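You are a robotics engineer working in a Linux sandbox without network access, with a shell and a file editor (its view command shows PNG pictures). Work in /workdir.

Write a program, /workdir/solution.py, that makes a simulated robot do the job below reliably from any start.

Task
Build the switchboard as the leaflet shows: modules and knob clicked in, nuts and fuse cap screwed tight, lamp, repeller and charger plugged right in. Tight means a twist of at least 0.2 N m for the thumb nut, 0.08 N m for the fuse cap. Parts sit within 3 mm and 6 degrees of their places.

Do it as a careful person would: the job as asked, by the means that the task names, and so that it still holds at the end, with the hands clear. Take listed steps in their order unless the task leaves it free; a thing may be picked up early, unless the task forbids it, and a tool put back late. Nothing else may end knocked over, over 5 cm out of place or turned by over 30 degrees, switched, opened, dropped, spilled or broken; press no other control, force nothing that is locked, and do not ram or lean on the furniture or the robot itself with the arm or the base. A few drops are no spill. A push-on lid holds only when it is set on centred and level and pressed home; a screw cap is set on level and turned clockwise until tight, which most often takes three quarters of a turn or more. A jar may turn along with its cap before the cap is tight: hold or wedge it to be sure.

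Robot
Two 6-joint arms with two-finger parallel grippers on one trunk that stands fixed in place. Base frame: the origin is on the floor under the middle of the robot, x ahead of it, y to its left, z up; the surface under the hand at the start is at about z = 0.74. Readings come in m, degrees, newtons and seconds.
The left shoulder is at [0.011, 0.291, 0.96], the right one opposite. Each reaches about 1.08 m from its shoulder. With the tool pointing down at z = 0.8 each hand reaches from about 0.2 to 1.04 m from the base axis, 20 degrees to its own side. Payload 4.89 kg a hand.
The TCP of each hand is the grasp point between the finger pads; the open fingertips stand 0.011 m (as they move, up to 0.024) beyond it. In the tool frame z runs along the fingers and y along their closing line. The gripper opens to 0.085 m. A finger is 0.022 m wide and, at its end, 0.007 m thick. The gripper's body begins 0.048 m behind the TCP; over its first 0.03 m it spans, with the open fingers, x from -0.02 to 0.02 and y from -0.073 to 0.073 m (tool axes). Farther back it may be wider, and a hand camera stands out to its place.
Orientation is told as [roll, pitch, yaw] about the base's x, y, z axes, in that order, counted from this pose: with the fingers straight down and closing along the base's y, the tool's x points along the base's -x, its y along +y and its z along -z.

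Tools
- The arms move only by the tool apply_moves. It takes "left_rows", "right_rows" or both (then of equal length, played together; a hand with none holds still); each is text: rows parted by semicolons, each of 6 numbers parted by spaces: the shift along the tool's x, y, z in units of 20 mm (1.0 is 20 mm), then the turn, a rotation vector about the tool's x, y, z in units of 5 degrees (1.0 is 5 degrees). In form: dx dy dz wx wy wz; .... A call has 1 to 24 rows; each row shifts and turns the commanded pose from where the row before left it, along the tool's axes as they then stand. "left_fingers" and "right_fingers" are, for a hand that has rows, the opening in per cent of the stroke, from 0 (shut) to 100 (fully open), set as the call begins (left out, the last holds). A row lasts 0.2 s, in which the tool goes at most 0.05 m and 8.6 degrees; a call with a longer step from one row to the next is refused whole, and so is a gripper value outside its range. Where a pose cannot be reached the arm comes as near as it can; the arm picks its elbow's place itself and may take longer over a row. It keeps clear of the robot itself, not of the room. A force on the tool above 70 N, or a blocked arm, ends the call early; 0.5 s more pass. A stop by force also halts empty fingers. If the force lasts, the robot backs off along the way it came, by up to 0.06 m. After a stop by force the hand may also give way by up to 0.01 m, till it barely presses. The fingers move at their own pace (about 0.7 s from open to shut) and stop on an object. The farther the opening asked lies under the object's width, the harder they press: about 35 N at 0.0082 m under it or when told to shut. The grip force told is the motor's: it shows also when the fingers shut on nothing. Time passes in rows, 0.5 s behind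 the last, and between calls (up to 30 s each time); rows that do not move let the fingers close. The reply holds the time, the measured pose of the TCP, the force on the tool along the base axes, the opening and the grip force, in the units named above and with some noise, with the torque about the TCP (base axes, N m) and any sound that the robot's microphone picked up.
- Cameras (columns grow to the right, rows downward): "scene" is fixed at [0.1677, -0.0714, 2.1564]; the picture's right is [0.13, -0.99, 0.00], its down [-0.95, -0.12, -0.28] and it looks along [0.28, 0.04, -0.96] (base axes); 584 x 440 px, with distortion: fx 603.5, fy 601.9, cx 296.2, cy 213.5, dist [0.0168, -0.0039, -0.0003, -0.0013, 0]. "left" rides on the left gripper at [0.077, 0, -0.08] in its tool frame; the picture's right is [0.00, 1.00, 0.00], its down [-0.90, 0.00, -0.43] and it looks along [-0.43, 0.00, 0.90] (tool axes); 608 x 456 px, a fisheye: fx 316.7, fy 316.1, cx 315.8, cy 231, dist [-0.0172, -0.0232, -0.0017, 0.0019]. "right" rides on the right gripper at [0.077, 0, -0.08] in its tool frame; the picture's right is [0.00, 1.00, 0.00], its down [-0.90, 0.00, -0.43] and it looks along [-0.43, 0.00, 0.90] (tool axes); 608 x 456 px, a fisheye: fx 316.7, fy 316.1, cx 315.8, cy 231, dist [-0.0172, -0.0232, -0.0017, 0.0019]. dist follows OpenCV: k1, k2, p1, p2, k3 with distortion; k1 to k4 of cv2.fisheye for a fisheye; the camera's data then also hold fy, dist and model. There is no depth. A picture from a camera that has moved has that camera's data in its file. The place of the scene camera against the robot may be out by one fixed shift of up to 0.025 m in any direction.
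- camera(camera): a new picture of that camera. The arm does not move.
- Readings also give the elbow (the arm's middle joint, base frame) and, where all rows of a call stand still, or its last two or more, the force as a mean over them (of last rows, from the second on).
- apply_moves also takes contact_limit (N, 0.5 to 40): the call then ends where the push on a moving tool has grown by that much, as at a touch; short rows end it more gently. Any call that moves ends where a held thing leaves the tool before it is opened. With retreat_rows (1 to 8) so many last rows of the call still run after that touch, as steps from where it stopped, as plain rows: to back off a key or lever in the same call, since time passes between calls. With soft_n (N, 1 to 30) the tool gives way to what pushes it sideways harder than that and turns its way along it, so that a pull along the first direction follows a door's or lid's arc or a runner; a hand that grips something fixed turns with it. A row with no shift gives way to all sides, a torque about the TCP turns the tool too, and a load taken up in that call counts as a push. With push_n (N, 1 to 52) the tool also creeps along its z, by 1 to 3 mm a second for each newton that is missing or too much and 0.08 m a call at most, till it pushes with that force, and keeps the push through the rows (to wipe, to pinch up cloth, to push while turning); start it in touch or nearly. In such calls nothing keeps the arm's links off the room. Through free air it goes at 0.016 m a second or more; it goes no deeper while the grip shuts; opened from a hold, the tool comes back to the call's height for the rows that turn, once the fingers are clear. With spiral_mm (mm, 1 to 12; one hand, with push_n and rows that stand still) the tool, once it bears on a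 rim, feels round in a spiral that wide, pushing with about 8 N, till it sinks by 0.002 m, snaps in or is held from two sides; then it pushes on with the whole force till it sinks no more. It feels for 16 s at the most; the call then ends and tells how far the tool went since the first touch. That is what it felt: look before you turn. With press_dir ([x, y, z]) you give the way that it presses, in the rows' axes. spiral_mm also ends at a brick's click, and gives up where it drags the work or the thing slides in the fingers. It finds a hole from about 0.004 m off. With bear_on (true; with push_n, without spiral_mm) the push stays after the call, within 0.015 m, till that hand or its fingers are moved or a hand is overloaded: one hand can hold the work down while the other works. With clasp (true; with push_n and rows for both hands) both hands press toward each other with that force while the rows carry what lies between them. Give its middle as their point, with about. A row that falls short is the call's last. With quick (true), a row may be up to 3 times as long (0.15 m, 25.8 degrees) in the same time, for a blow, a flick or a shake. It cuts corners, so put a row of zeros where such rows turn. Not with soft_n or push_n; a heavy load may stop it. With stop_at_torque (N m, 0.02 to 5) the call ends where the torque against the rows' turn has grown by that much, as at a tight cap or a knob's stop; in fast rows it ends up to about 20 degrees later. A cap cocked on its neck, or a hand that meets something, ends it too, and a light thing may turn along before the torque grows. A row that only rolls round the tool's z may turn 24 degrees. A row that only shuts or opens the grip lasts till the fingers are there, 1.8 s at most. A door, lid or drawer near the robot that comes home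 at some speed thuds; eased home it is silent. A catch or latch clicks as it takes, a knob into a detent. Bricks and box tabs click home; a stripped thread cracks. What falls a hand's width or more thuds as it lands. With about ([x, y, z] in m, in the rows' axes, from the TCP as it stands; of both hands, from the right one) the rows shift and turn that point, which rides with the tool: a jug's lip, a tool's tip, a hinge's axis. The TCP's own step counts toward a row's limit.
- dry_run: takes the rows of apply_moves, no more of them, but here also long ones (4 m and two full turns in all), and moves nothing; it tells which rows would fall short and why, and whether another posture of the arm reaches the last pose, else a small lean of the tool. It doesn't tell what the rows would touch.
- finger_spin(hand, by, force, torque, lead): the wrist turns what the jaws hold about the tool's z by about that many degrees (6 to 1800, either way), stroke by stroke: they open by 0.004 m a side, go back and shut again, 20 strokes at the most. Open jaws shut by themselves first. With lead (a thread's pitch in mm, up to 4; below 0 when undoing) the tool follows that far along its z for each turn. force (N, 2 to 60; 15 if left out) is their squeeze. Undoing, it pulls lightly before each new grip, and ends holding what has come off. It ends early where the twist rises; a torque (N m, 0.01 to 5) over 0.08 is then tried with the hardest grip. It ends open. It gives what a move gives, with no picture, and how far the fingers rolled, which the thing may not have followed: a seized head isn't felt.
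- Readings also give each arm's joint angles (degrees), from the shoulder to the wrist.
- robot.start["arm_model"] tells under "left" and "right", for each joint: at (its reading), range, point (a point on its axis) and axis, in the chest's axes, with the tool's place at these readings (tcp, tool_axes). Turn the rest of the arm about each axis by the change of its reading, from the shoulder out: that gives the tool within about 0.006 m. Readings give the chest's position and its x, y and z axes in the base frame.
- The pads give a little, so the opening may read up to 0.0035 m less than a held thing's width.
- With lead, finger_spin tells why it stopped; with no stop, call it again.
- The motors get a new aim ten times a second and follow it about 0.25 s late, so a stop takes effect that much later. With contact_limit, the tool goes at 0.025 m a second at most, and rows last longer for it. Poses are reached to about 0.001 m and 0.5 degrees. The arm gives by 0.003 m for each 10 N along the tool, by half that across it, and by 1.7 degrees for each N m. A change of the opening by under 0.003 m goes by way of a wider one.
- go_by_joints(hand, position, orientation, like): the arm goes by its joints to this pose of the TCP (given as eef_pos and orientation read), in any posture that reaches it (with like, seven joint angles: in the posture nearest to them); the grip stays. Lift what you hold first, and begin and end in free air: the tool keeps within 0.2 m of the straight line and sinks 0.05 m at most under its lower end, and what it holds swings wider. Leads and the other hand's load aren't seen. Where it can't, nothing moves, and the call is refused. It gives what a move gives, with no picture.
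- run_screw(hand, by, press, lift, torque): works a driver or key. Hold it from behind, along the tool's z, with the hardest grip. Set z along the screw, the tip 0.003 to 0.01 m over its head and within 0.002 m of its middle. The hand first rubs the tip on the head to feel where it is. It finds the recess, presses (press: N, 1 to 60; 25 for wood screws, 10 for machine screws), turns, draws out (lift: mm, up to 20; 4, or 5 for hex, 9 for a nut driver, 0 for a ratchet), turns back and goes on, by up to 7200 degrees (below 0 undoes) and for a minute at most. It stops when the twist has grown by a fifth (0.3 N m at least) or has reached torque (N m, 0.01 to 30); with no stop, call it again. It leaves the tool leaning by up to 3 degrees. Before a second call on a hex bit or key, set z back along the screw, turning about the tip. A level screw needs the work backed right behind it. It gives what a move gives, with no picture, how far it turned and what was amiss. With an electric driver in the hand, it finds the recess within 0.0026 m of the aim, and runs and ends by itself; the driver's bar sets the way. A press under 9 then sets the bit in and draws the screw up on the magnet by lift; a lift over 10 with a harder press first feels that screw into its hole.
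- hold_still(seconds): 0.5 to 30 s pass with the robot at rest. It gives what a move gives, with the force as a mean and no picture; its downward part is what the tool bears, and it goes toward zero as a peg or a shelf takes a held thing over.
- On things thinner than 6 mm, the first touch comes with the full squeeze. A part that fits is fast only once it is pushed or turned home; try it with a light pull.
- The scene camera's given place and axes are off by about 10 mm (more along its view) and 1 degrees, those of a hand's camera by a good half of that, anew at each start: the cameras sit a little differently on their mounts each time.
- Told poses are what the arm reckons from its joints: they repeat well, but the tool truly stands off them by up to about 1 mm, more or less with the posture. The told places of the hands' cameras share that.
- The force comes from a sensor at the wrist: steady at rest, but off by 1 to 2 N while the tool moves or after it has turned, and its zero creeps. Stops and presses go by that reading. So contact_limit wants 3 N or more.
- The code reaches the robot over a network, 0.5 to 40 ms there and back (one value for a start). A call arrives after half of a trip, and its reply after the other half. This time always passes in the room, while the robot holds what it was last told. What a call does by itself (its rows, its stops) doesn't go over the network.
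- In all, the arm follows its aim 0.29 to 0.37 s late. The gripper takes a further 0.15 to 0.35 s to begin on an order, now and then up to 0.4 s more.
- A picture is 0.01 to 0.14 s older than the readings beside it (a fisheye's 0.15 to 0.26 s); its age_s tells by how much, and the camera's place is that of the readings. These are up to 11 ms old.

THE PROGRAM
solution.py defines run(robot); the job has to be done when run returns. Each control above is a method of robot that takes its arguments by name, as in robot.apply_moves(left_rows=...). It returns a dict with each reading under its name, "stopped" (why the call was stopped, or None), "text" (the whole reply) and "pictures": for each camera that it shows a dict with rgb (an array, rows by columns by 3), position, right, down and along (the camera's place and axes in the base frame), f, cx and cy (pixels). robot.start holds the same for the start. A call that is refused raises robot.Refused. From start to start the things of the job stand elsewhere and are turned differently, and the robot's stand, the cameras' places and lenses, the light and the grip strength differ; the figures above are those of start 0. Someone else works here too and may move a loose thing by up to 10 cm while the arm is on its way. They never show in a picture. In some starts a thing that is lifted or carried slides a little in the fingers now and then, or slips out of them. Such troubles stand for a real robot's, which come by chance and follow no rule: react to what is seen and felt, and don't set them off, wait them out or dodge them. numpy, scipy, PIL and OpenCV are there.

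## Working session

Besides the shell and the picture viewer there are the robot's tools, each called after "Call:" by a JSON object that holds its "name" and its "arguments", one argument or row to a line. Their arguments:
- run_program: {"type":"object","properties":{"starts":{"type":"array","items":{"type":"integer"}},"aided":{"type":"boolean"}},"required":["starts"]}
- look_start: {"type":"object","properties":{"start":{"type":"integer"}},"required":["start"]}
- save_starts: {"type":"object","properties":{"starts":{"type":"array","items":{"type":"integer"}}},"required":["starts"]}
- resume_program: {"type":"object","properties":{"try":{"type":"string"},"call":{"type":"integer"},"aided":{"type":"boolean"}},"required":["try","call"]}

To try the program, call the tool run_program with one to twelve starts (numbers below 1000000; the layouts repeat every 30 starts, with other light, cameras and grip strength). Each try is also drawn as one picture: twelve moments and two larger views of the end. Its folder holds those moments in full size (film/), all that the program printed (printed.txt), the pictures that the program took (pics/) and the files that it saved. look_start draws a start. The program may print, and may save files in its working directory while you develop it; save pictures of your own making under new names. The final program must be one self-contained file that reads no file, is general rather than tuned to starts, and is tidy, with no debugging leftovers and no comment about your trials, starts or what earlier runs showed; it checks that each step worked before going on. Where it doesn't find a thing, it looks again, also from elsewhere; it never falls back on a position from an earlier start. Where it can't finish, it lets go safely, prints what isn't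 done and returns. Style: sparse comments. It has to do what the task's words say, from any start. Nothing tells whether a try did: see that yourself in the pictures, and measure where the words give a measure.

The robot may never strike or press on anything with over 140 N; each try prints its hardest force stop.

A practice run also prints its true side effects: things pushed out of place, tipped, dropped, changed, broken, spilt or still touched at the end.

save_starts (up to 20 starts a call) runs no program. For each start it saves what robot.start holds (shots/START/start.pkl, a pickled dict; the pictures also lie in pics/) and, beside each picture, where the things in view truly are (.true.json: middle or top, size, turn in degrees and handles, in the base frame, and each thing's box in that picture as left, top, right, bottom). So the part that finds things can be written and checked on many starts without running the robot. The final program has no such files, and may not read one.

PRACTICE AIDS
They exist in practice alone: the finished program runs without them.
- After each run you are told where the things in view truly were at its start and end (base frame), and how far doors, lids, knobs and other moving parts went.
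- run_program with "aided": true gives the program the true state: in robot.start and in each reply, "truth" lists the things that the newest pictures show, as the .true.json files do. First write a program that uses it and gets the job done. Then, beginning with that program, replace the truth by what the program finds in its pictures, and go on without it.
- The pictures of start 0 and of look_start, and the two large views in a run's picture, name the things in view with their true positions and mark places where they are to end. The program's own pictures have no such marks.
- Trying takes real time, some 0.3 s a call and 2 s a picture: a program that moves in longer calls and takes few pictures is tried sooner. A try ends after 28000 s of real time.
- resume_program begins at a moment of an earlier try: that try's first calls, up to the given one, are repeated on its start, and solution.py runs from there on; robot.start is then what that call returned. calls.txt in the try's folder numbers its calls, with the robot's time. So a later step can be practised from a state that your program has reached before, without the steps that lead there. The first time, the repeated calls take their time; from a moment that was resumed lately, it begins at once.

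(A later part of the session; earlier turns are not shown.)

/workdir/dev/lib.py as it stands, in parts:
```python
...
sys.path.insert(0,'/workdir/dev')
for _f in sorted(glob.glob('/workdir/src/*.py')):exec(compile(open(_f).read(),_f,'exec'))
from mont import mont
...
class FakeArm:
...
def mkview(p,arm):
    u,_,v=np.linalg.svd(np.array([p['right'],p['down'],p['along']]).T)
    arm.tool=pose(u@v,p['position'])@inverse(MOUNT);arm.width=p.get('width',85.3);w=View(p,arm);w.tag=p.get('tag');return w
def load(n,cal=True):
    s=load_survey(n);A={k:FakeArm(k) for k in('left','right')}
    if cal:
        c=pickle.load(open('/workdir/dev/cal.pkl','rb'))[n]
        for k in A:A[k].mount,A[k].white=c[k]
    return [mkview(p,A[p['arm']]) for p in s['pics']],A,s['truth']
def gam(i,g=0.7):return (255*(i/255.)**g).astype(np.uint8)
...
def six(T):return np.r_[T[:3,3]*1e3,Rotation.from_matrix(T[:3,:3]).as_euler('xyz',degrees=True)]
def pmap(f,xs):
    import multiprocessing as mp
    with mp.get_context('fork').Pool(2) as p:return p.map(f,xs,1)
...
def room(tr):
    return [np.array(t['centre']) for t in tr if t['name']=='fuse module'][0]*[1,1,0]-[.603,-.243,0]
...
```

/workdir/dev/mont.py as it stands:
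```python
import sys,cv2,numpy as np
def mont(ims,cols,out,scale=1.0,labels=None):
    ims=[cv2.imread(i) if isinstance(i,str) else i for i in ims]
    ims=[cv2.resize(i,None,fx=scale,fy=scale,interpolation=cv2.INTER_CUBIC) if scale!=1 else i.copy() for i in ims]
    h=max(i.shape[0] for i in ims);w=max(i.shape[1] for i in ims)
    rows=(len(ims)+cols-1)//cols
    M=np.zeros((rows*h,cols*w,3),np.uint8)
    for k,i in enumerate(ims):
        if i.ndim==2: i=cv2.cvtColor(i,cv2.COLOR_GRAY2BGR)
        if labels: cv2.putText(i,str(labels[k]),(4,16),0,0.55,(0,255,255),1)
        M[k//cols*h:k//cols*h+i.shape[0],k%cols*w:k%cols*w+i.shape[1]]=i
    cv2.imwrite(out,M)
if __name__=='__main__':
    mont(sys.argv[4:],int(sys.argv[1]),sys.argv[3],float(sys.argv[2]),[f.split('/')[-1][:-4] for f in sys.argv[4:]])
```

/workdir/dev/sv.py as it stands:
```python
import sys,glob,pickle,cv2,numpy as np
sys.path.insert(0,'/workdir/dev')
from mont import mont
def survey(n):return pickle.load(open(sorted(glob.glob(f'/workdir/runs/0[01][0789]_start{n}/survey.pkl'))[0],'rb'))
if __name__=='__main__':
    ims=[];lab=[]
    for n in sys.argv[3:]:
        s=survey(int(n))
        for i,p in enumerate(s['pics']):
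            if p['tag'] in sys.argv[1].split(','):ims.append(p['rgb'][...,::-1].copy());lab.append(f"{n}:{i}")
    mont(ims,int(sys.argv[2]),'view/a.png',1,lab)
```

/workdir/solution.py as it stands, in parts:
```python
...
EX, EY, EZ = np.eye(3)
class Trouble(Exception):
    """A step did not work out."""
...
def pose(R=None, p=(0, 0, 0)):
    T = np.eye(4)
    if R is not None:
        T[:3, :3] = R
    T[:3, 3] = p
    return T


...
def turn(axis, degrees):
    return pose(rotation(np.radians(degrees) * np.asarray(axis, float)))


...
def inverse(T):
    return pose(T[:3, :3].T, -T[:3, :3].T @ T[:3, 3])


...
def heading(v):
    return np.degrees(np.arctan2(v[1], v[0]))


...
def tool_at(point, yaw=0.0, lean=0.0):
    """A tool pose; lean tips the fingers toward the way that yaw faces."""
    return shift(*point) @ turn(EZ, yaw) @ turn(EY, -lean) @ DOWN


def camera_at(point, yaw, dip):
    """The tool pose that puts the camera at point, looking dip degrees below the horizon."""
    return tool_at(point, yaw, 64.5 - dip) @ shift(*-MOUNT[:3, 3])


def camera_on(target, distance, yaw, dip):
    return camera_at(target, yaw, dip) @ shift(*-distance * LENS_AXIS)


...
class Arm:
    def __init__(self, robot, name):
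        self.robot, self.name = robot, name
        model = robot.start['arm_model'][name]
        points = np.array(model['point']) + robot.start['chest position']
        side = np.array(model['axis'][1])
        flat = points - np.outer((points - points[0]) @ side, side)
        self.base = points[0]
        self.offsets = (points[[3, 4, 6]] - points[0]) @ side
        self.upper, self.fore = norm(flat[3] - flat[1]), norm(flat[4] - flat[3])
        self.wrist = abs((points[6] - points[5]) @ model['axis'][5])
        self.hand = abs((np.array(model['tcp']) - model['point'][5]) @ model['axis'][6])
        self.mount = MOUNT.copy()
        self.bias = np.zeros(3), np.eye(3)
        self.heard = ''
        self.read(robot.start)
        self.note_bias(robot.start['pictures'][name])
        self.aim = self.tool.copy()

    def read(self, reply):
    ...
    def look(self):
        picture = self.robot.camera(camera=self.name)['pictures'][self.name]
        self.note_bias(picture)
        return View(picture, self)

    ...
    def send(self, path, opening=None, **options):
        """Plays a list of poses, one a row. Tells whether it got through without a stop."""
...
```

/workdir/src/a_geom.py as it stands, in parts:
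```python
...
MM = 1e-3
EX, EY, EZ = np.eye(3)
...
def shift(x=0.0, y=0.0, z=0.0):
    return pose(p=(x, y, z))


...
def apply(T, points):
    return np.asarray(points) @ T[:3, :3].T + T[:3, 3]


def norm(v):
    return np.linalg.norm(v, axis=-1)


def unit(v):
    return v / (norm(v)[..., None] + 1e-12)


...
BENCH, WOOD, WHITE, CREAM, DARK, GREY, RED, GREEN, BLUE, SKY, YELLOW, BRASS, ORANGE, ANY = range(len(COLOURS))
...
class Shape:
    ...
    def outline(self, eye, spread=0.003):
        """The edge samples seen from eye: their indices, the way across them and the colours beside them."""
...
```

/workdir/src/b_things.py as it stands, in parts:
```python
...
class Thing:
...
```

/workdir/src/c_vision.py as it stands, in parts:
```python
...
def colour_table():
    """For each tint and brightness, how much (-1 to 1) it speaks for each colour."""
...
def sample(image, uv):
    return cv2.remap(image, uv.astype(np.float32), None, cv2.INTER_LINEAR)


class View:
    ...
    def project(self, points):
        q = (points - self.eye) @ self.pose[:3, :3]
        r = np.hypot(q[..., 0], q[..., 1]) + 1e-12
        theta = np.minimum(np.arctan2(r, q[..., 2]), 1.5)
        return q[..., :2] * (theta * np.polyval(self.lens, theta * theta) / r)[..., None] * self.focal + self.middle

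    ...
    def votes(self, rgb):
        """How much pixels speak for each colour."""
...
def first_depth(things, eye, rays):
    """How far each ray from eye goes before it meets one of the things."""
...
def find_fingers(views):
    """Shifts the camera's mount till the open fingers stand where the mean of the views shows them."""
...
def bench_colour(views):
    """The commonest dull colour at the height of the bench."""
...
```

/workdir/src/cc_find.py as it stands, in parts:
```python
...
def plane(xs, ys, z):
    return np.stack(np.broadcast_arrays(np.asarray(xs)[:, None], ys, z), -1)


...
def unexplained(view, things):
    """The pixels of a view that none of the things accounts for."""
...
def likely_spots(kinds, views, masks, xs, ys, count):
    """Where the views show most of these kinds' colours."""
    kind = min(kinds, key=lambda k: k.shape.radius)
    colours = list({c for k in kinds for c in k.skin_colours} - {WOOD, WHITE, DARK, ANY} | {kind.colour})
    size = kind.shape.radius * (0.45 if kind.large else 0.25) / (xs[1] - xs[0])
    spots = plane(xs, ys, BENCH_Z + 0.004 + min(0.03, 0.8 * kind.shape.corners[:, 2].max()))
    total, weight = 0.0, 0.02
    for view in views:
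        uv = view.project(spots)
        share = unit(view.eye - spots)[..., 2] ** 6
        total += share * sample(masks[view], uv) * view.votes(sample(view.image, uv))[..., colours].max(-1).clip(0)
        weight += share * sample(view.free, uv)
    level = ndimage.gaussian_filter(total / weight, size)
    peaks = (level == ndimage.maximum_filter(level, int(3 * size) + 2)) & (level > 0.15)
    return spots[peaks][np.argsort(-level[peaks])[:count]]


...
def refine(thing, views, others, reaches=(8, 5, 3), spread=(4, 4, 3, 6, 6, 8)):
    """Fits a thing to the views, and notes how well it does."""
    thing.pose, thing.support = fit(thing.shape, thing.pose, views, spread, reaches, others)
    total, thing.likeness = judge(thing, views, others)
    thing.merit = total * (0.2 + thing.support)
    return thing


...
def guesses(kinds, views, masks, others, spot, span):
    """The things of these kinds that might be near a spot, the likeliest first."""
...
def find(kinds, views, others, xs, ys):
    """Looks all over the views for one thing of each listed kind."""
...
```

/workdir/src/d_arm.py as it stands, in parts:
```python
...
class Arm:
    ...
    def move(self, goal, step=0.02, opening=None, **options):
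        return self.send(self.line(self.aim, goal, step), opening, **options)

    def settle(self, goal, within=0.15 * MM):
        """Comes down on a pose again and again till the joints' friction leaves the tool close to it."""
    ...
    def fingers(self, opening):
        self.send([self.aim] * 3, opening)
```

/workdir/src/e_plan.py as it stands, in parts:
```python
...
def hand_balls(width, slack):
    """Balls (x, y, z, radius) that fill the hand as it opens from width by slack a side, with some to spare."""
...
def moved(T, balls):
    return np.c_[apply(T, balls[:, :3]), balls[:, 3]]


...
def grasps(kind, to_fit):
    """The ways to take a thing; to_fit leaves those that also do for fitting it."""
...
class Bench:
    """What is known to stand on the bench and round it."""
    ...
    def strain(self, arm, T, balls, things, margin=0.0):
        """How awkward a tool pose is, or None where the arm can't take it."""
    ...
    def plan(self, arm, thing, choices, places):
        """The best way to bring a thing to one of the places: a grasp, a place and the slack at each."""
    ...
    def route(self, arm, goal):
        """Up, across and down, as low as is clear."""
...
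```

```bash
cd /workdir && cat >> src/cc_find.py <<'E'


def seen_votes(views, points, colour):
    """The mean vote of the views for a colour at each point, and whether any of them shows it."""
    total = weight = 0.0
    for view in views:
        uv = view.project(points)
        share = sample(view.free, uv) * unit(view.eye - points)[..., 2] ** 2
        total, weight = total + share * view.votes(sample(view.image, uv))[..., colour], weight + share
    return total / (weight + 0.02), weight > 0.1


def find_leaflet(views, others):
    """Slides the leaflet's white margin over the bench."""
    foot = [(-72, y, 10) for y in np.linspace(-205, 205, 16)]
    margin = foot + [(-75 + 0.577 * z, s * 206, z + 6) for z in (15, 35, 55, 75) for s in SIDES]
    around = [(-88, y, 0) for _, y, _ in foot] + [(x, s * 222, 0) for x in (-75, -70, -65) for s in SIDES]
    spots = plane(np.arange(0.6, 1.15, 0.004), np.arange(-0.4, 0.4, 0.005), BENCH_Z).reshape(-1, 1, 3)
    score = sum(seen_votes(views, spots + np.array(points) * MM, colour)[0].sum(1)
                for points, colour in ((margin, WHITE), (around, BENCH)))
    leaflet = Thing(LEAFLET, shift(*spots[score.argmax(), 0]))
    return refine(leaflet, views, others, (12, 6, 3), (10, 10, 0.3, 0.1, 0.1, 3))


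def bench_ends(views, low, high):
    """Draws in the limits of the bench to where the views show it to end in the dark."""
    lines = [np.arange(a - 0.03, b + 0.03, 0.003) for a, b in zip(low, high)]
    dark, seen = seen_votes(views, plane(*lines, BENCH_Z), DARK)
    low, high = low.copy(), high.copy()
    for axis, line in enumerate(lines):
        beyond = line[((dark > 0) & seen).sum(1 - axis) > 0.6 * seen.sum(1 - axis) + 10]
        low[axis] = beyond[beyond < line.mean()].max(initial=low[axis])
        high[axis] = beyond[beyond > line.mean()].min(initial=high[axis])
    return low, high
E
cat > dev/t3.py <<'E'
from lib import *
def one(n):
    V,A,tr=load(n);o=room(tr);L=[v for v in V if v.tag=='lsurvey'];R=[v for v in V if v.tag=='rsurvey'];t0=time.time()
    lf=find_leaflet(L,[]);t1=time.time()
    lo,hi=bench_ends(L+R,np.array([.15,-.75]),np.array([1.15,.65]))
    print(n,six(lf.pose)[[0,1,5]]-np.r_[o[:2],0]*1e3,'%.2f %.2f'%(lf.support,lf.likeness),(lo-o[:2])*1e3,(hi-o[:2])*1e3,o,'%.1f %.1f'%(t1-t0,time.time()-t1))
    if n in(10,23,26):
        xs=np.arange(.3,1.02+o[0],.008);ys=np.arange(-.57+o[1],.5,.008);th=find([BOX],L,[],xs,ys);m={v:unexplained(v,th) for v in L}
        print([t for t in tr if t['name']=='cover plate'])
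        for s in likely_spots([COVER],L,m,xs,ys,5):print(s,[(six(t.pose).round(),round(t.support,2),round(t.likeness,2)) for t in guesses([COVER],L,m,th,s,.1)])
colour_table();pmap(one,range(30))
E
python dev/t3.py
```

```text
0 [906.79  14.96  -1.38] 0.92 0.51 [ 207. -576.] [1150.  648.] [0. 0. 0.] 0.7 0.3
1 [899.42  35.38  -0.06] 0.95 0.50 [ 204. -575.] [1150.  649.] [ 0.  -0.1  0. ] 0.8 0.3
2 [898.1   35.34  -0.09] 0.95 0.46 [ 204. -576.] [1150.  648.] [0. 0. 0.] 0.7 0.3
3 [898.86  31.81  -0.16] 0.88 0.57 [ 204. -575.] [1150.  649.] [ 0.  -0.1  0. ] 0.7 0.2
5 [899.45  34.53   0.01] 0.91 0.53 [ 205. -574.] [1100.  647.] [ 0.05 -0.05  0.  ] 0.6 0.2
4 [897.01  35.17  -0.12] 0.95 0.44 [ 204. -576.] [1150.  648.] [0. 0. 0.] 0.7 0.3
6 [884.21  32.62  -0.12] 0.87 0.49 [ 190. -577.] [1015.  647.] [ 0.01 -0.05  0.  ] 0.7 0.2
7 [929.24  39.23  -0.83] 0.94 0.39 [ 227. -571.] [1071.  653.] [ 0.08 -0.01  0.  ] 0.7 0.3
8 [899.35  32.72   0.14] 0.85 0.55 [ 204. -575.] [1032.  646.] [ 0.  -0.1  0. ] 0.6 0.3
9 [900.86 -31.65   0.45] 0.95 0.56 [ 201. -576.] [1150.  648.] [0. 0. 0.] 0.7 0.3
10 [907.08  57.91  -0.45] 0.95 0.43 [ 203. -576.] [1050.  648.] [0.1 0.  0. ] 0.7 0.2
11 [905.86  46.44   0.28] 0.94 0.43 [ 206. -576.] [1050.  650.] [0.1 0.  0. ] 0.7 0.2
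[{'name': 'cover plate', 'centre': [0.821, 0.319, 0.772], 'size': [0.208, 0.13, 0.022], 'yaw': -93.0, 'tilt': 0, 'foot_top_z': [0.761, 0.783]}]
12 [898.62  27.16  -0.85] 0.88 0.56 [ 207. -578.] [1150.  649.] [ 0.  -0.1  0. ] 0.7 0.2
[0.97 0.17 0.76] [(array([1059.,  182.,  715.,    1.,    3.,    5.]), np.float64(0.34), np.float64(0.59)), (array([1010.,  142.,  730.,   15.,    7.,  100.]), np.float64(0.29), np.float64(0.57))]
13 [905.05  50.21   0.01] 0.94 0.44 [ 204. -573.] [1150.  648.] [0. 0. 0.] 0.7 0.3
14 [913.92   0.08   0.42] 0.94 0.43 [ 206. -576.] [1050.  648.] [0.1 0.  0. ] 0.7 0.2
16 [907.44 -27.06  -1.54] 0.93 0.54 [ 204. -575.] [1035.  649.] [ 0.  -0.1  0. ] 0.8 0.3
15 [897.82  70.09   0.35] 0.91 0.47 [ 204. -576.] [1150.  648.] [0. 0. 0.] 0.8 0.3
17 [906.8   21.03   0.61] 0.94 0.52 [ 204. -576.] [1150.  648.] [0. 0. 0.] 0.7 0.2
18 [908.87  86.73  -0.62] 0.84 0.45 [ 204. -576.] [1047.  648.] [0. 0. 0.] 0.7 0.3
19 [899.52  33.    -0.21] 0.95 0.38 [ 205. -576.] [1033.  645.] [0.05 0.   0.  ] 0.7 0.2
20 [911.99  37.72  -0.66] 0.81 0.49 [ 204. -576.] [1150.  648.] [0. 0. 0.] 0.7 0.3
21 [904.9   67.61  -0.16] 0.93 0.49 [ 204. -574.] [1150.  650.] [ 0.   -0.05  0.  ] 0.7 0.3
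22 [905.52  49.73  -1.71] 0.92 0.45 [ 202. -576.] [1063.  648.] [0.05 0.   0.  ] 0.7 0.3
23 [898.12  33.3   -0.23] 0.83 0.51 [ 207. -576.] [1150.  648.] [0. 0. 0.] 0.6 0.2
24 [900.65  21.45  -0.51] 0.94 0.49 [ 204. -576.] [1150.  648.] [0. 0. 0.] 0.7 0.3
[{'name': 'cover plate', 'centre': [0.724, 0.331, 0.772], 'size': [0.208, 0.13, 0.022], 'yaw': -91.0, 'tilt': 0, 'foot_top_z': [0.761, 0.783]}]
[0.97 0.01 0.76] [(array([974.,  81., 732.,   9.,   3.,  80.]), np.float64(0.27), np.float64(0.66)), (array([933.,  64., 760.,  -7.,  -5., 152.]), np.float64(0.3), np.float64(0.66))]
25 [898.8   35.04  -0.21] 0.94 0.44 [ 205. -576.] [1100.  650.] [0.05 0.   0.  ] 0.7 0.3
26 [899.78  49.48   0.31] 0.89 0.55 [ 204. -575.] [1150.  646.] [ 0.  -0.1  0. ] 0.7 0.3
27 [911.78  33.41  -0.17] 0.93 0.46 [ 204. -576.] [1032.  648.] [0. 0. 0.] 0.7 0.3
[{'name': 'cover plate', 'centre': [0.711, 0.194, 0.772], 'size': [0.208, 0.13, 0.022], 'yaw': -97.0, 'tilt': 0, 'foot_top_z': [0.761, 0.783]}]
[ 1.01 -0.07  0.76] [(array([963., -35., 735.,  -6.,  -5.,  98.]), np.float64(0.27), np.float64(0.56)), (array([942., -43., 756.,  -2.,  -2., 144.]), np.float64(0.27), np.float64(0.52))]
28 [898.41  35.01  -0.1 ] 0.91 0.48 [ 204. -576.] [1150.  648.] [0. 0. 0.] 0.8 0.3
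29 [903.23  44.06  -0.32] 0.94 0.55 [ 205. -577.] [1100.  647.] [ 0.05 -0.05  0.  ] 0.7 0.3
```

```bash
cd /workdir && sed -i 's/& (level > 0.15)/\& (level > (0.06 if kind.large else 0.15))/' src/cc_find.py && cat > src/f_job.py <<'E'


# ---------------------------------------------------------------- the job

SLOTS = [(WHITE_SOCKET, -48, 33), (RED_SOCKET, 48, 33), (BLACK_SOCKET, 48, -33),
         (SWITCH, -12, 33), (SWITCH, 12, 33), (SWITCH, 12, -33),
         (FUSE_MODULE, -60, -33), (PILOT, -36, -33), (DIMMER, -12, -33)]
SMALL_PARTS = [kind for kind, _, _ in SLOTS] + [NUT, NUT, KNOB, CAP, *PLUGS]


def up(T, mm):
    return shift(z=mm * MM) @ T


def level(T):
    return shift(*T[:3, 3]) @ turn(EZ, heading(T[:3, 0]))


class Job:
    def __init__(self, robot):
        self.robot, self.bench = robot, Bench()
        self.left, self.right = Arm(robot, 'left'), Arm(robot, 'right')

    def go(self, arm, goal, opening=None):
        if not arm.send(self.bench.route(arm, goal) + [goal] * 2, opening):
            raise Trouble(arm.reply['stopped'])
        arm.aim = arm.tool.copy()

    def look_from(self, arm, T):
        self.go(arm, T)
        return arm.look()

    def park(self, arm):
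        self.go(arm, tool_at((0.4, 0.5 if arm is self.left else -0.36, 1.05)))

    def area(self, pitch):
        return [np.arange(a, b, pitch) for a, b in zip(self.bench.low, self.bench.high)]

    def calibrate(self, arm, views):
        case = self.bench.the(BOX)
        ahead = heading(case.centre - arm.base)
        views = [self.look_from(arm, camera_on(case.centre, 0.23, ahead + yaw, dip))
                 for yaw, dip in ((-90, 60), (0, 45), (90, 60))] + views
        for reaches in ((12, 8, 5, 3), (3, 3)):
            start = shift(*case.pose[:2, 3], BENCH_Z) @ turn(EZ, heading(case.pose[:3, 0]))
            case.pose, _ = fit(case.shape, start, views, (3, 3, 0.3, 0.1, 0.1, 2), reaches, mount=True)
            find_fingers(views)

    def survey(self):
        bench, left, right = self.bench, self.left, self.right
        wide = [self.look_from(left, camera_at((x, y, 1.09), 0, 78)) for x, y in ((.62, 0), (.62, .32), (.4, .32), (.4, 0))]
        find_fingers(wide)
        left.white = bench_colour(wide)
        bench.things.append(find_leaflet(wide, []))
        bench.things += find([BOX], wide, bench.things, *self.area(0.008))
        self.calibrate(left, wide)
        self.park(left)
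        bench.things += find([COVER, GRID], wide, bench.things, *self.area(0.008))
        near = [self.look_from(right, camera_at((x, y, 1.03), 0, dip)) for x, y, dip in
                ((.36, -.41, 76), (.55, -.41, 76), (.74, -.41, 68), (.74, -.2, 68), (.55, -.2, 76), (.36, -.2, 76))]
        find_fingers(near)
        right.white = bench_colour(near)
        bench.low, bench.high = bench_ends(wide + near, bench.low, bench.high)
        self.calibrate(right, near)
        self.park(right)
        bench.things += find([TRAY], near, bench.things, *self.area(0.008))
        bench.things += find(SMALL_PARTS, near, bench.things, *self.area(0.004))

    def viewpoint(self, arm, point, yaws, distance=0.19):
        balls = hand_balls(round(arm.width), 0)
        for extra, yaw, dip in itertools.product((0, 0.02, 0.05, 0.09), yaws, (60, 48, 75)):
            T = camera_on(point, distance + extra, yaw, dip)
            if moved(T, balls)[:, 2].min() > BENCH_Z + 0.085 and self.bench.strain(arm, T, balls, self.bench.things, 0.012) is not None:
                return T, yaw
        raise Trouble('no place to look from')

    def study(self, arm, thing):
        ahead = heading(thing.centre - arm.base)
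        first, yaw = self.viewpoint(arm, thing.centre, ahead + np.array([45, 0, 90, -30]))
        second, _ = self.viewpoint(arm, thing.centre, yaw + np.array([-90, -70, -120, 90, -45]))
        views = [self.look_from(arm, T) for T in (first, second)]
        refine(thing, views, self.bench.but(thing))
        return views

    def pick(self, arm, thing, grasp, slack, views):
        self.go(arm, up(thing.pose @ grasp.pose, 35), grasp.width + 2 * slack)
        view = arm.look()
        refine(thing, views + [view] * 2, self.bench.but(thing), (5, 3))
        T = thing.pose @ grasp.pose
        arm.settle(up(T, 28), 0.4 * MM)
        arm.move(T, contact_limit=6)
        arm.fingers(0)
        arm.held, arm.hold = thing, inverse(arm.tool) @ thing.pose
        arm.aim = arm.tool.copy()
        arm.move(up(arm.aim, 30), 0.008)
E
cat > dev/harness.py <<'E'
import pickle as _pk, time as _time, base64 as _b64, traceback as _tb
np.set_printoptions(precision=2,suppress=True,linewidth=170)
STATE=None
#STATE
KN={k.name:k for k in list(globals().values()) if isinstance(k,Kind)}
PICS=[];CHK={};LOGF=open('log.txt','w')
def six(T):return np.r_[T[:3,3]*1e3,Rotation.from_matrix(T[:3,:3]).as_euler('xyz',degrees=True)]
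class Spy:
    def __init__(s,r):
        s.r=r;s.n=STATE['n'] if STATE else 0;s.start=STATE['start'] if STATE else r.start;s.truth=None;s.loud=False
    def __getattr__(s,name):
        def f(**k):
            o=getattr(s.r,name)(**k);s.n+=1
            if o.get('truth'):s.truth=o['truth']
            h=k.get('hand') or ('left' if 'left_rows' in k else 'right')
            if name!='camera':
                extra=[l for l in o['text'].split('\n') if l.strip() and not l.startswith(('clock','left','right','chest','stops so'))]
                line=f"{s.n} t{o['clock']:.0f} {h[0]} {name if name!='apply_moves' else ''} { {a:(b.count(';')+1 if 'rows' in a else np.round(b,2).tolist()) for a,b in k.items() if a!='hand'} } p{np.array(o[h+'_eef_pos'])*1e3} o{o[h+'_orientation']} F{o[h+'_force']} M{o[h+'_torque']} w{o[h+'_grip_width']*1e3:.1f} g{o[h+'_finger_force']} {extra or ''}"
            else:line=f'{s.n} camera {k} pic {len(PICS)}'
            print(line,file=LOGF,flush=True)
            if s.loud:print(line)
            return o
        return f
_look=Arm.look
def _l(arm):
    v=_look(arm);p=dict(v.picture);p.update(arm=arm.name,width=arm.width,call=arm.robot.n,mount=arm.mount,white=arm.white,truth=arm.robot.truth,
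      things=[(t.kind.name,arm.tool@arm.hold if t is arm.held else t.pose.copy()) for t in JOB.bench.things],held=JOB.bench.things.index(arm.held) if arm.held else None);v.number=len(PICS);PICS.append(p);return v
Arm.look=_l
class _P(_pk.Pickler):
    def persistent_id(s,o):
        if isinstance(o,Kind):return('k',o.name)
        if isinstance(o,Shape):return('s',[k.name for k in KN.values() if k.shape is o][0])
        if isinstance(o,Spy):return('r','')
class _U(_pk.Unpickler):
    def persistent_load(s,i):return KN[i[1]] if i[0]=='k' else KN[i[1]].shape if i[0]=='s' else SPY
def checkpoint(name):
    j=JOB;st={k:v for k,v in j.robot.start.items() if k not in('text','truth')};st['pictures']={c:{k:v for k,v in p.items() if k!='rgb'} for c,p in st['pictures'].items()}
    CHK[name]=dict(n=j.robot.n,start=st,things=[(t.kind.name,{k:copy.deepcopy(v) for k,v in vars(t).items() if k not in('kind','shape')}) for t in j.bench.things],lim=(j.bench.low,j.bench.high),
        arms={a.name:({k:copy.deepcopy(v) for k,v in vars(a).items() if k not in('robot','held','reply')},j.bench.things.index(a.held) if a.held else None) for a in(j.left,j.right)})
    print('CHK',name,j.robot.n,file=LOGF,flush=True)
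def begin(robot):
    global JOB,SPY
    SPY=Spy(robot);JOB=j=Job(SPY)
    if STATE:
        for n,d in STATE['things']:t=Thing(KN[n],d['pose']);vars(t).update(d);j.bench.things.append(t)
        j.bench.low,j.bench.high=STATE['lim']
        for a in(j.left,j.right):d,h=STATE['arms'][a.name];vars(a).update(d);a.held=None if h is None else j.bench.things[h]
    return j
def run(robot):
    j=begin(robot)
    try:main(j)
    except Exception:print(_tb.format_exc()[-1500:])
    checkpoint('end');print({k:v['n'] for k,v in CHK.items()})
    _pk.dump(CHK,open('chk.pkl','wb'));_pk.dump(PICS,open('pics.pkl','wb'))
E
python - <<'E'
s=open('/workdir/dev/harness.py').read()
a=s.index('class _P(');b=s.index('def checkpoint')
open('/workdir/dev/harness.py','w').write(s[:a]+s[b:])
E
cat > dev/build.py <<'E'
"""build.py [exp.py [run_folder checkpoint]]"""
import glob,sys,pickle,base64
src=''.join(open(f).read() for f in sorted(glob.glob('/workdir/src/*.py')))
if len(sys.argv)>1:
    h=open('/workdir/dev/harness.py').read()
    if len(sys.argv)>2:
        c=pickle.load(open(f'/workdir/runs/{sys.argv[2]}/chk.pkl','rb'))[sys.argv[3]];print('resume at call',c['n'])
        h=h.replace('#STATE','STATE=_pk.loads(_b64.b64decode(%r))'%base64.b64encode(pickle.dumps(c)))
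    src+='\n\n'+h+open(sys.argv[1]).read()
open('/workdir/solution.py','w').write(src)
E
cat > dev/e1.py <<'E'
def main(j):
    j.survey();checkpoint('survey');b=j.bench;L=j.left
    print(b.low,b.high,[t.kind.name for t in b.things])
    g,c=b.the(GRID),b.the(BOX)
    views=j.study(L,g);print(six(g.pose),g.support,g.likeness)
    grasp,place,s1,s2=b.plan(L,g,grasps(GRID,True),[c.pose@shift(z=RIM*MM)]);print(six(grasp.pose),s1,s2)
    j.robot.loud=True
    j.pick(L,g,grasp,s1,views);checkpoint('picked')
    j.go(L,up(place,28)@inverse(L.hold))
    for i in range(2):
        v=L.look();g.pose=L.tool@L.hold
        T,s=fit(g.shape,g.pose,[v],(2,2,2,3,3,2),(12,6,3),[]);print('held',six(inverse(g.pose)@T),s);g.pose=T;L.hold=inverse(L.tool)@T
        T,s=fit(c.shape,c.pose,[v],(1,1,.5,.1,.1,.3),(5,3),[g]);print('box',six(inverse(c.pose)@T),s);place=T@shift(z=RIM*MM)
        L.settle(up(place,24)@inverse(L.hold))
    checkpoint('hover')
    R=j.right
    j.go(R,camera_on(c.centre+[0,0,.035],.3,heading(c.centre-R.base)+30,10));R.look();j.park(R)
    L.move(up(place,-3)@inverse(L.hold),.004,contact_limit=5)
    print('reached',six(inverse(place)@L.tool@L.hold));L.look()
    checkpoint('down')
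E
python dev/build.py dev/e1.py
```

```text
(no output)
```

Call:
{"name": "run_program", "arguments": {
  "starts": [11],
  "aided": true
}}

```text
start 11: the program ran to its end; ended at 126 s after 59 calls; force stops 0; side effects: switchboard grid is still touched; picture: runs/012_start11/film.png
truly, at the start (base frame, m): surface box middle [0.752, 0.0, 0.777], turned 12.0 degrees; module grid middle [0.48, 0.292, 0.752], turned -41.0 degrees; cover plate middle [0.774, 0.318, 0.772], turned -102.0 degrees; cartridge fuse middle [0.654, -0.449, 0.752], turned -26.0 degrees; socket module middle [0.788, -0.17, 0.764], turned -90.0 degrees; switch module middle [0.703, -0.155, 0.766], turned -90.0 degrees; switch module middle [0.703, -0.199, 0.766], turned -90.0 degrees; socket module middle [0.788, -0.245, 0.764], turned -90.0 degrees; fuse module middle [0.703, -0.243, 0.77], turned -90.0 degrees; pilot module middle [0.703, -0.287, 0.765], turned -90.0 degrees; dimmer module middle [0.703, -0.331, 0.771], turned -90.0 degrees; switch module middle [0.703, -0.375, 0.766], turned -90.0 degrees; socket module middle [0.788, -0.32, 0.764], turned -90.0 degrees; thumb nut middle [0.489, -0.166, 0.747], turned -138.0 degrees; thumb nut middle [0.63, -0.249, 0.755], turned -127.0 degrees; fuse cap middle [0.647, -0.313, 0.76], turned -22.0 degrees
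truly, at the end (base frame, m): surface box middle [0.752, 0.0, 0.777], turned 12.0 degrees; module grid middle [0.752, 0.0, 0.792], turned 12.0 degrees; cover plate middle [0.774, 0.318, 0.772], turned -102.0 degrees; cartridge fuse middle [0.654, -0.449, 0.752], turned -26.0 degrees; socket module middle [0.788, -0.17, 0.764], turned -90.0 degrees; switch module middle [0.703, -0.155, 0.766], turned -90.0 degrees; switch module middle [0.703, -0.199, 0.766], turned -90.0 degrees; socket module middle [0.788, -0.245, 0.764], turned -90.0 degrees; fuse module middle [0.703, -0.243, 0.77], turned -90.0 degrees; pilot module middle [0.703, -0.287, 0.765], turned -90.0 degrees; dimmer module middle [0.703, -0.331, 0.771], turned -90.0 degrees; switch module middle [0.703, -0.375, 0.766], turned -90.0 degrees; socket module middle [0.788, -0.32, 0.764], turned -90.0 degrees; thumb nut middle [0.489, -0.166, 0.747], turned -138.0 degrees; thumb nut middle [0.63, -0.249, 0.755], turned -127.0 degrees; fuse cap middle [0.647, -0.313, 0.76], turned -22.0 degrees
, -2.9, 49.7] F[0.0, 4.0, 2.0] M[-0.59, 0.09, -0.04] w62.3 g0.0 
42 t98 l  {'contact_limit': 6, 'left_rows': 2} p[496.1 312.2 776.1] o[-3.6, -2.9, 49.7] F[-0.3, -0.3, 0.6] M[0.02, -0.06, 0.02] w62.3 g0.0 
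43 t100 l  {'left_fingers': 0.0, 'left_rows': 3} p[495.9 312.4 775.3] o[-3.6, -2.9, 49.7] F[0.0, 0.2, 0.3] M[-0.08, -0.1, -0.01] w50.2 g37.8 
44 t101 l  {'left_rows': 4} p[496.3 313.2 805.6] o[-3.6, -2.6, 49.8] F[0.4, 0.0, -1.7] M[0.0, 0.0, 0.01] w50.2 g36.9 
45 t106 l  {'left_rows': 19} p[747.7  26.1 841. ] o[0.3, 0.1, 102.3] F[-0.1, 2.9, 1.0] M[-0.43, 0.0, 0.01] w50.2 g37.3 
46 camera {'camera': 'left'} pic 19
held [ 0.05  0.05  0.03  0.04 -0.07 -0.04] 0.8319165075734056
box [-0.39  1.6   1.17  0.18  0.04  0.13] 0.6019115156367008
47 t107 l  {'left_rows': 3} p[746.9  26.8 838. ] o[-0.1, -0.2, 102.3] F[-0.4, 2.4, 0.4] M[-0.37, -0.05, -0.02] w50.2 g37.3 
48 camera {'camera': 'left'} pic 20
held [-0.02  0.02  0.01 -0.   -0.02  0.01] 0.8356735342059809
box [-0.47  1.32  1.12  0.2   0.02  0.09] 0.6166175559760415
49 t108 l  {'left_rows': 3} p[747.5  26.2 838.7] o[-0.1, -0.2, 102.3] F[-0.4, 2.7, 1.2] M[-0.43, -0.03, 0.01] w50.2 g37.2 
50 t110 l  {'left_rows': 3} p[746.8  26.9 838.1] o[0.3, 0.0, 102.3] F[-0.3, 2.9, 0.7] M[-0.46, -0.01, -0.01] w50.2 g37.5 
51 t111 l  {'left_rows': 3} p[747.7  25.7 838.9] o[0.2, -0.5, 101.9] F[-0.6, 3.0, -0.3] M[-0.48, -0.09, 0.01] w50.2 g36.9 
52 t112 l  {'left_rows': 3} p[746.7  26.9 838.2] o[-0.1, -0.1, 102.4] F[-0.3, 3.1, 0.7] M[-0.47, -0.04, -0.01] w50.2 g37.8 
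53 t114 l  {'left_rows': 3} p[747.1  26.6 838.3] o[0.4, -0.3, 102.4] F[0.0, 2.9, 1.0] M[-0.45, -0.01, 0.02] w50.2 g37.2 
54 t115 l  {'left_rows': 3} p[746.9  26.6 838.7] o[0.0, 0.0, 101.9] F[-0.3, 3.3, 1.0] M[-0.5, -0.01, 0.01] w50.2 g37.5 
55 t119 r  {'right_rows': 18} p[ 663.7 -164.3  879.9] o[-0.1, -54.2, 61.3] F[-1.4, -0.6, 2.0] M[-0.26, 0.05, -0.23] w85.1 g0.1 
56 camera {'camera': 'right'} pic 21
57 t124 r  {'right_rows': 18} p[ 400.1 -359.4 1050.1] o[0.2, 0.1, -0.2] F[-0.4, 0.1, 0.1] M[0.0, -0.04, 0.0] w85.1 g0.1 
58 t126 l  {'contact_limit': 5, 'left_rows': 7} p[747.5  26.1 814. ] o[0.0, 0.0, 102.4] F[-0.1, -0.5, -0.4] M[0.08, -0.05, -0.03] w50.2 g37.5 ["stopped in row 7 (left hand): the force on the tool changed by as much as was asked; the commanded pose now lies on the row's line, as far along as the tool got"]
reached [ 0.44 -0.47 -0.33 -0.19 -0.11  0.14]
59 camera {'camera': 'left'} pic 22
{'survey': 34, 'picked': 44, 'hover': 54, 'down': 59, 'end': 59}
```

```bash
cd /workdir && cat > dev/pv.py <<'E'
"""pv.py run cols scale pic[:thing[:size]] ...  shows the program's pictures, with the outlines it believed"""
from lib import *
def pics(run):return pickle.load(open(glob.glob(f'/workdir/runs/{run}*/pics.pkl')[0] if '_' not in run else f'/workdir/runs/{run}/pics.pkl','rb'))
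def pview(p):
    a=FakeArm(p['arm'],p['mount']);a.white=p['white'];v=mkview(p,a);v.things=[Thing(KN[n],T) for n,T in p['things']];v.held=None if p['held'] is None else v.things[p['held']];v.call=p['call'];return v
def overlay(v,s=1,box=None,dots=True):
    x0,y0,x1,y1=box or (0,0,608,456);A=np.array([[s,0,-s*x0],[0,s,-s*y0]],float)
    im=gam(cv2.warpAffine(v.rgb[...,::-1].copy(),A,(int(s*(x1-x0)),int(s*(y1-y0))),flags=cv2.INTER_CUBIC))
    for t in v.things if dots else []:
        idx,_,_=t.shape.outline(apply(inverse(t.pose),v.eye));P=apply(t.pose,t.shape.edges[idx,:3])
        if not len(P):continue
        ok=first_depth([o for o in v.things if o is not t],v.eye,unit(P-v.eye))>norm(P-v.eye)-1.5e-3
        for p in v.project(P[ok]):cv2.circle(im,tuple(int(q) for q in np.round(16*(A@[*p,1]))),8,(255,0,255) if t is v.held else (0,255,255),-1,cv2.LINE_AA,4)
    return im
if __name__=='__main__':
    P=pics(sys.argv[1]);ims=[];lab=[]
    for a in sys.argv[3:]:
        i=int(a.strip('zn'));v=pview(P[i]);ims.append(overlay(v,*((2.5,(195,170,438,352)) if 'z' in a else (1,None)),dots='n' not in a));lab.append(f'{i}@{v.call}')
    ims=[cv2.resize(i,(608,456)) for i in ims]
    mont(ims,int(sys.argv[2]),'view/a.png',1,lab)
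E
python dev/pv.py 012 3 18 20 20n 21n 21zn 22
```

```text
(no output)
```

View /workdir/view/a.png

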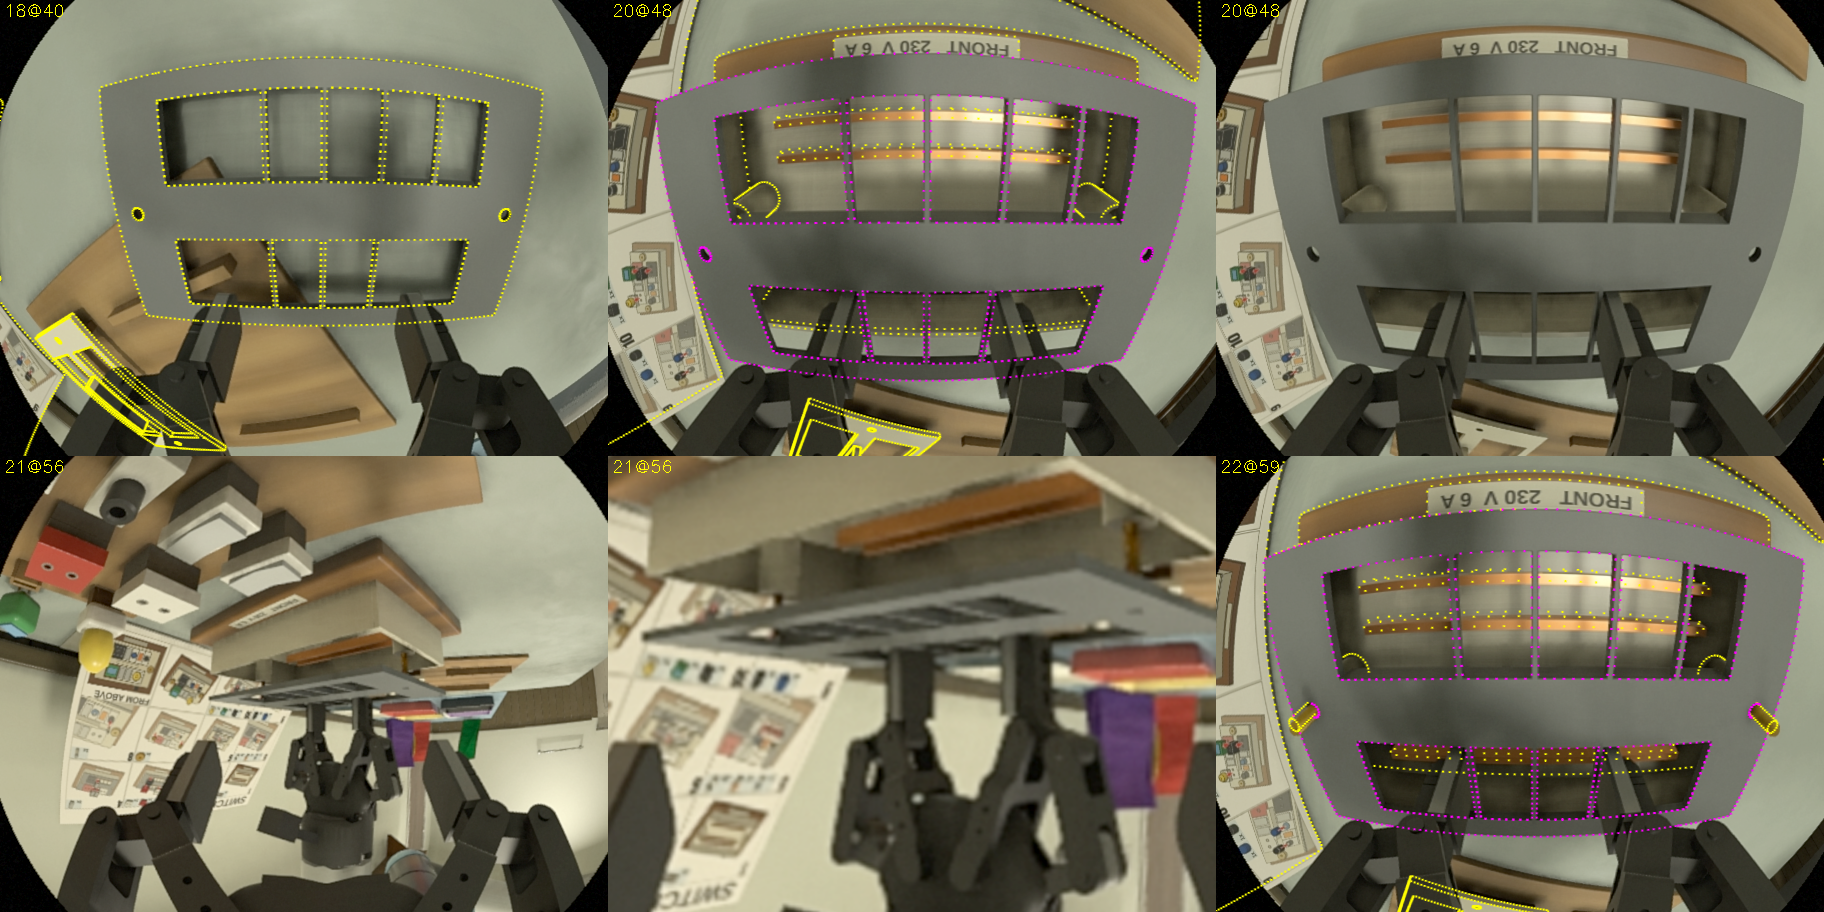

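```bash
cd /workdir && cat > dev/e2.py <<'E'
def main(j):
    b=j.bench;L=j.left;R=j.right;g=b.the(GRID)
    g.pose=L.tool@L.hold;L.fingers(56);L.held=None;g.fitted=True;j.park(L);checkpoint('grid')
    T=tool_at((.7,0,.9),40);j.go(R,T,50);R.look();T=R.aim.copy()
    def e():return six(inverse(T)@R.tool)
    for i in range(4):R.send([T]);a=e();R.look();print('still',a,e())
    for i in range(3):R.send([up(T,4),T,T]);print('bob',e())
    for ax in(0,1):
        for d in(.25,.5,.75,1,.75,.5,.25,0):
            G=T@shift(*np.eye(3)[ax]*d*MM);R.send([up(G,6),G,G]);print('xy'[ax],d,e())
    for d in(.2,.4,.6,.8,.6,.4,.2,0):
        G=T@turn(EX,d);R.send([up(G,6),G,G]);print('rx',d,e())
    for d in(.3,.6,.9,.6,.3,0):
        G=T@turn(EZ,d);R.send([up(G,6),G,G]);print('rz',d,e())
E
python dev/build.py dev/e2.py 012_start11 down
```

```text
resume at call 59
```

Call:
{"name": "resume_program", "arguments": {
  "try": "012_start11",
  "call": 59,
  "aided": true
}}

```text
start 11: the program ran to its end; ended at 184 s after 45 calls; force stops 0; side effects: none; picture: runs/013_start11/film.png
truly, at the start (base frame, m): surface box middle [0.752, 0.0, 0.777], turned 12.0 degrees; module grid middle [0.48, 0.292, 0.752], turned -41.0 degrees; cover plate middle [0.774, 0.318, 0.772], turned -102.0 degrees; cartridge fuse middle [0.654, -0.449, 0.752], turned -26.0 degrees; socket module middle [0.788, -0.17, 0.764], turned -90.0 degrees; switch module middle [0.703, -0.155, 0.766], turned -90.0 degrees; switch module middle [0.703, -0.199, 0.766], turned -90.0 degrees; socket module middle [0.788, -0.245, 0.764], turned -90.0 degrees; fuse module middle [0.703, -0.243, 0.77], turned -90.0 degrees; pilot module middle [0.703, -0.287, 0.765], turned -90.0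 degrees; dimmer module middle [0.703, -0.331, 0.771], turned -90.0 degrees; switch module middle [0.703, -0.375, 0.766], turned -90.0 degrees; socket module middle [0.788, -0.32, 0.764], turned -90.0 degrees; thumb nut middle [0.489, -0.166, 0.747], turned -138.0 degrees; thumb nut middle [0.63, -0.249, 0.755], turned -127.0 degrees; fuse cap middle [0.647, -0.313, 0.76], turned -22.0 degrees
truly, at the end (base frame, m): surface box middle [0.752, 0.0, 0.777], turned 12.0 degrees; module grid middle [0.753, 0.0, 0.792], turned 12.0 degrees; cover plate middle [0.774, 0.318, 0.772], turned -102.0 degrees; cartridge fuse middle [0.654, -0.449, 0.752], turned -26.0 degrees; socket module middle [0.788, -0.17, 0.764], turned -90.0 degrees; switch module middle [0.703, -0.155, 0.766], turned -90.0 degrees; switch module middle [0.703, -0.199, 0.766], turned -90.0 degrees; socket module middle [0.788, -0.245, 0.764], turned -90.0 degrees; fuse module middle [0.703, -0.243, 0.77], turned -90.0 degrees; pilot module middle [0.703, -0.287, 0.765], turned -90.0 degrees; dimmer module middle [0.703, -0.331, 0.771], turned -90.0 degrees; switch module middle [0.703, -0.375, 0.766], turned -90.0 degrees; socket module middle [0.788, -0.32, 0.764], turned -90.0 degrees; thumb nut middle [0.489, -0.166, 0.747], turned -138.0 degrees; thumb nut middle [0.63, -0.249, 0.755], turned -127.0 degrees; fuse cap middle [0.647, -0.313, 0.76], turned -22.0 degrees
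still [-0.24 -0.3  -0.22  0.02  0.01 -0.04] [-0.26 -0.32 -0.24  0.03 -0.   -0.03]
still [-0.26 -0.32 -0.24  0.03 -0.   -0.03] [-0.18 -0.26 -0.13  0.03  0.   -0.03]
still [-0.18 -0.26 -0.13  0.03  0.   -0.03] [-0.26 -0.32 -0.14  0.02 -0.   -0.03]
still [-0.26 -0.32 -0.14  0.02 -0.   -0.03] [-0.25 -0.32 -0.13  0.03  0.   -0.03]
bob [-0.25 -0.32 -0.53  0.03  0.   -0.03]
bob [-0.4  -0.31 -0.03  0.03  0.   -0.03]
bob [-0.39 -0.31 -0.33  0.03  0.   -0.03]
x 0.25 [ 0.63 -0.76 -0.63  0.03  0.   -0.03]
x 0.5 [ 0.49 -0.74 -0.73  0.03  0.   -0.03]
x 0.75 [ 0.27 -0.79 -0.63  0.03  0.   -0.03]
x 1 [ 1.26 -0.88 -0.83  0.03  0.   -0.03]
x 0.75 [ 1.26 -0.88 -0.73  0.03  0.   -0.03]
x 0.5 [ 1.12 -0.87 -0.63  0.03  0.   -0.03]
x 0.25 [ 0.32 -1.01 -0.73  0.03  0.   -0.03]
x 0 [ 0.25 -1.08 -0.83  0.03  0.   -0.03]
y 0.25 [ 0.37 -0.45 -0.63  0.03  0.   -0.03]
y 0.5 [ 0.22 -0.58 -0.73  0.03  0.   -0.03]
y 0.75 [ 0.08 -0.56 -0.83  0.03  0.   -0.03]
y 1 [ 0.    0.15 -0.53  0.03  0.   -0.03]
y 0.75 [ 0.91 -0.   -0.43  0.03  0.   -0.03]
y 0.5 [ 0.98 -0.08 -0.43  0.03  0.   -0.03]
y 0.25 [ 0.25 -1.08 -0.33  0.03  0.   -0.03]
y 0 [ 0.09 -1.2  -0.23  0.03  0.   -0.03]
rx 0.2 [-0.05 -1.19 -0.53  0.03  0.   -0.03]
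rx 0.4 [ 0.59 -1.18 -0.63  0.03  0.   -0.03]
rx 0.6 [ 0.1  -1.06 -0.33  0.53 -0.1  -0.53]
rx 0.8 [ 0.11 -1.06 -0.73  0.53 -0.1  -0.53]
rx 0.6 [ 0.17 -1.14 -0.83  0.53 -0.1  -0.53]
rx 0.4 [ 0.03 -1.13 -0.63  0.53 -0.1  -0.53]
rx 0.2 [ 0.1  -1.06 -0.33  0.03  0.   -0.53]
rx 0 [ 0.03 -1.13 -0.43  0.03  0.   -0.53]
rz 0.3 [-0.11 -1.11 -0.33  0.03  0.   -0.03]
rz 0.6 [-0.2  -1.32 -0.23  0.02  0.    0.47]
rz 0.9 [ 0.77 -1.55 -0.43  0.02  0.    0.47]
rz 0.6 [ 0.28 -0.65  0.07  0.02  0.    0.47]
rz 0.3 [ 0.13 -0.78 -0.43  0.03  0.   -0.03]
rz 0 [-0.02 -0.91 -0.63  0.03  0.   -0.03]
{'grid': 61, 'end': 104}
```

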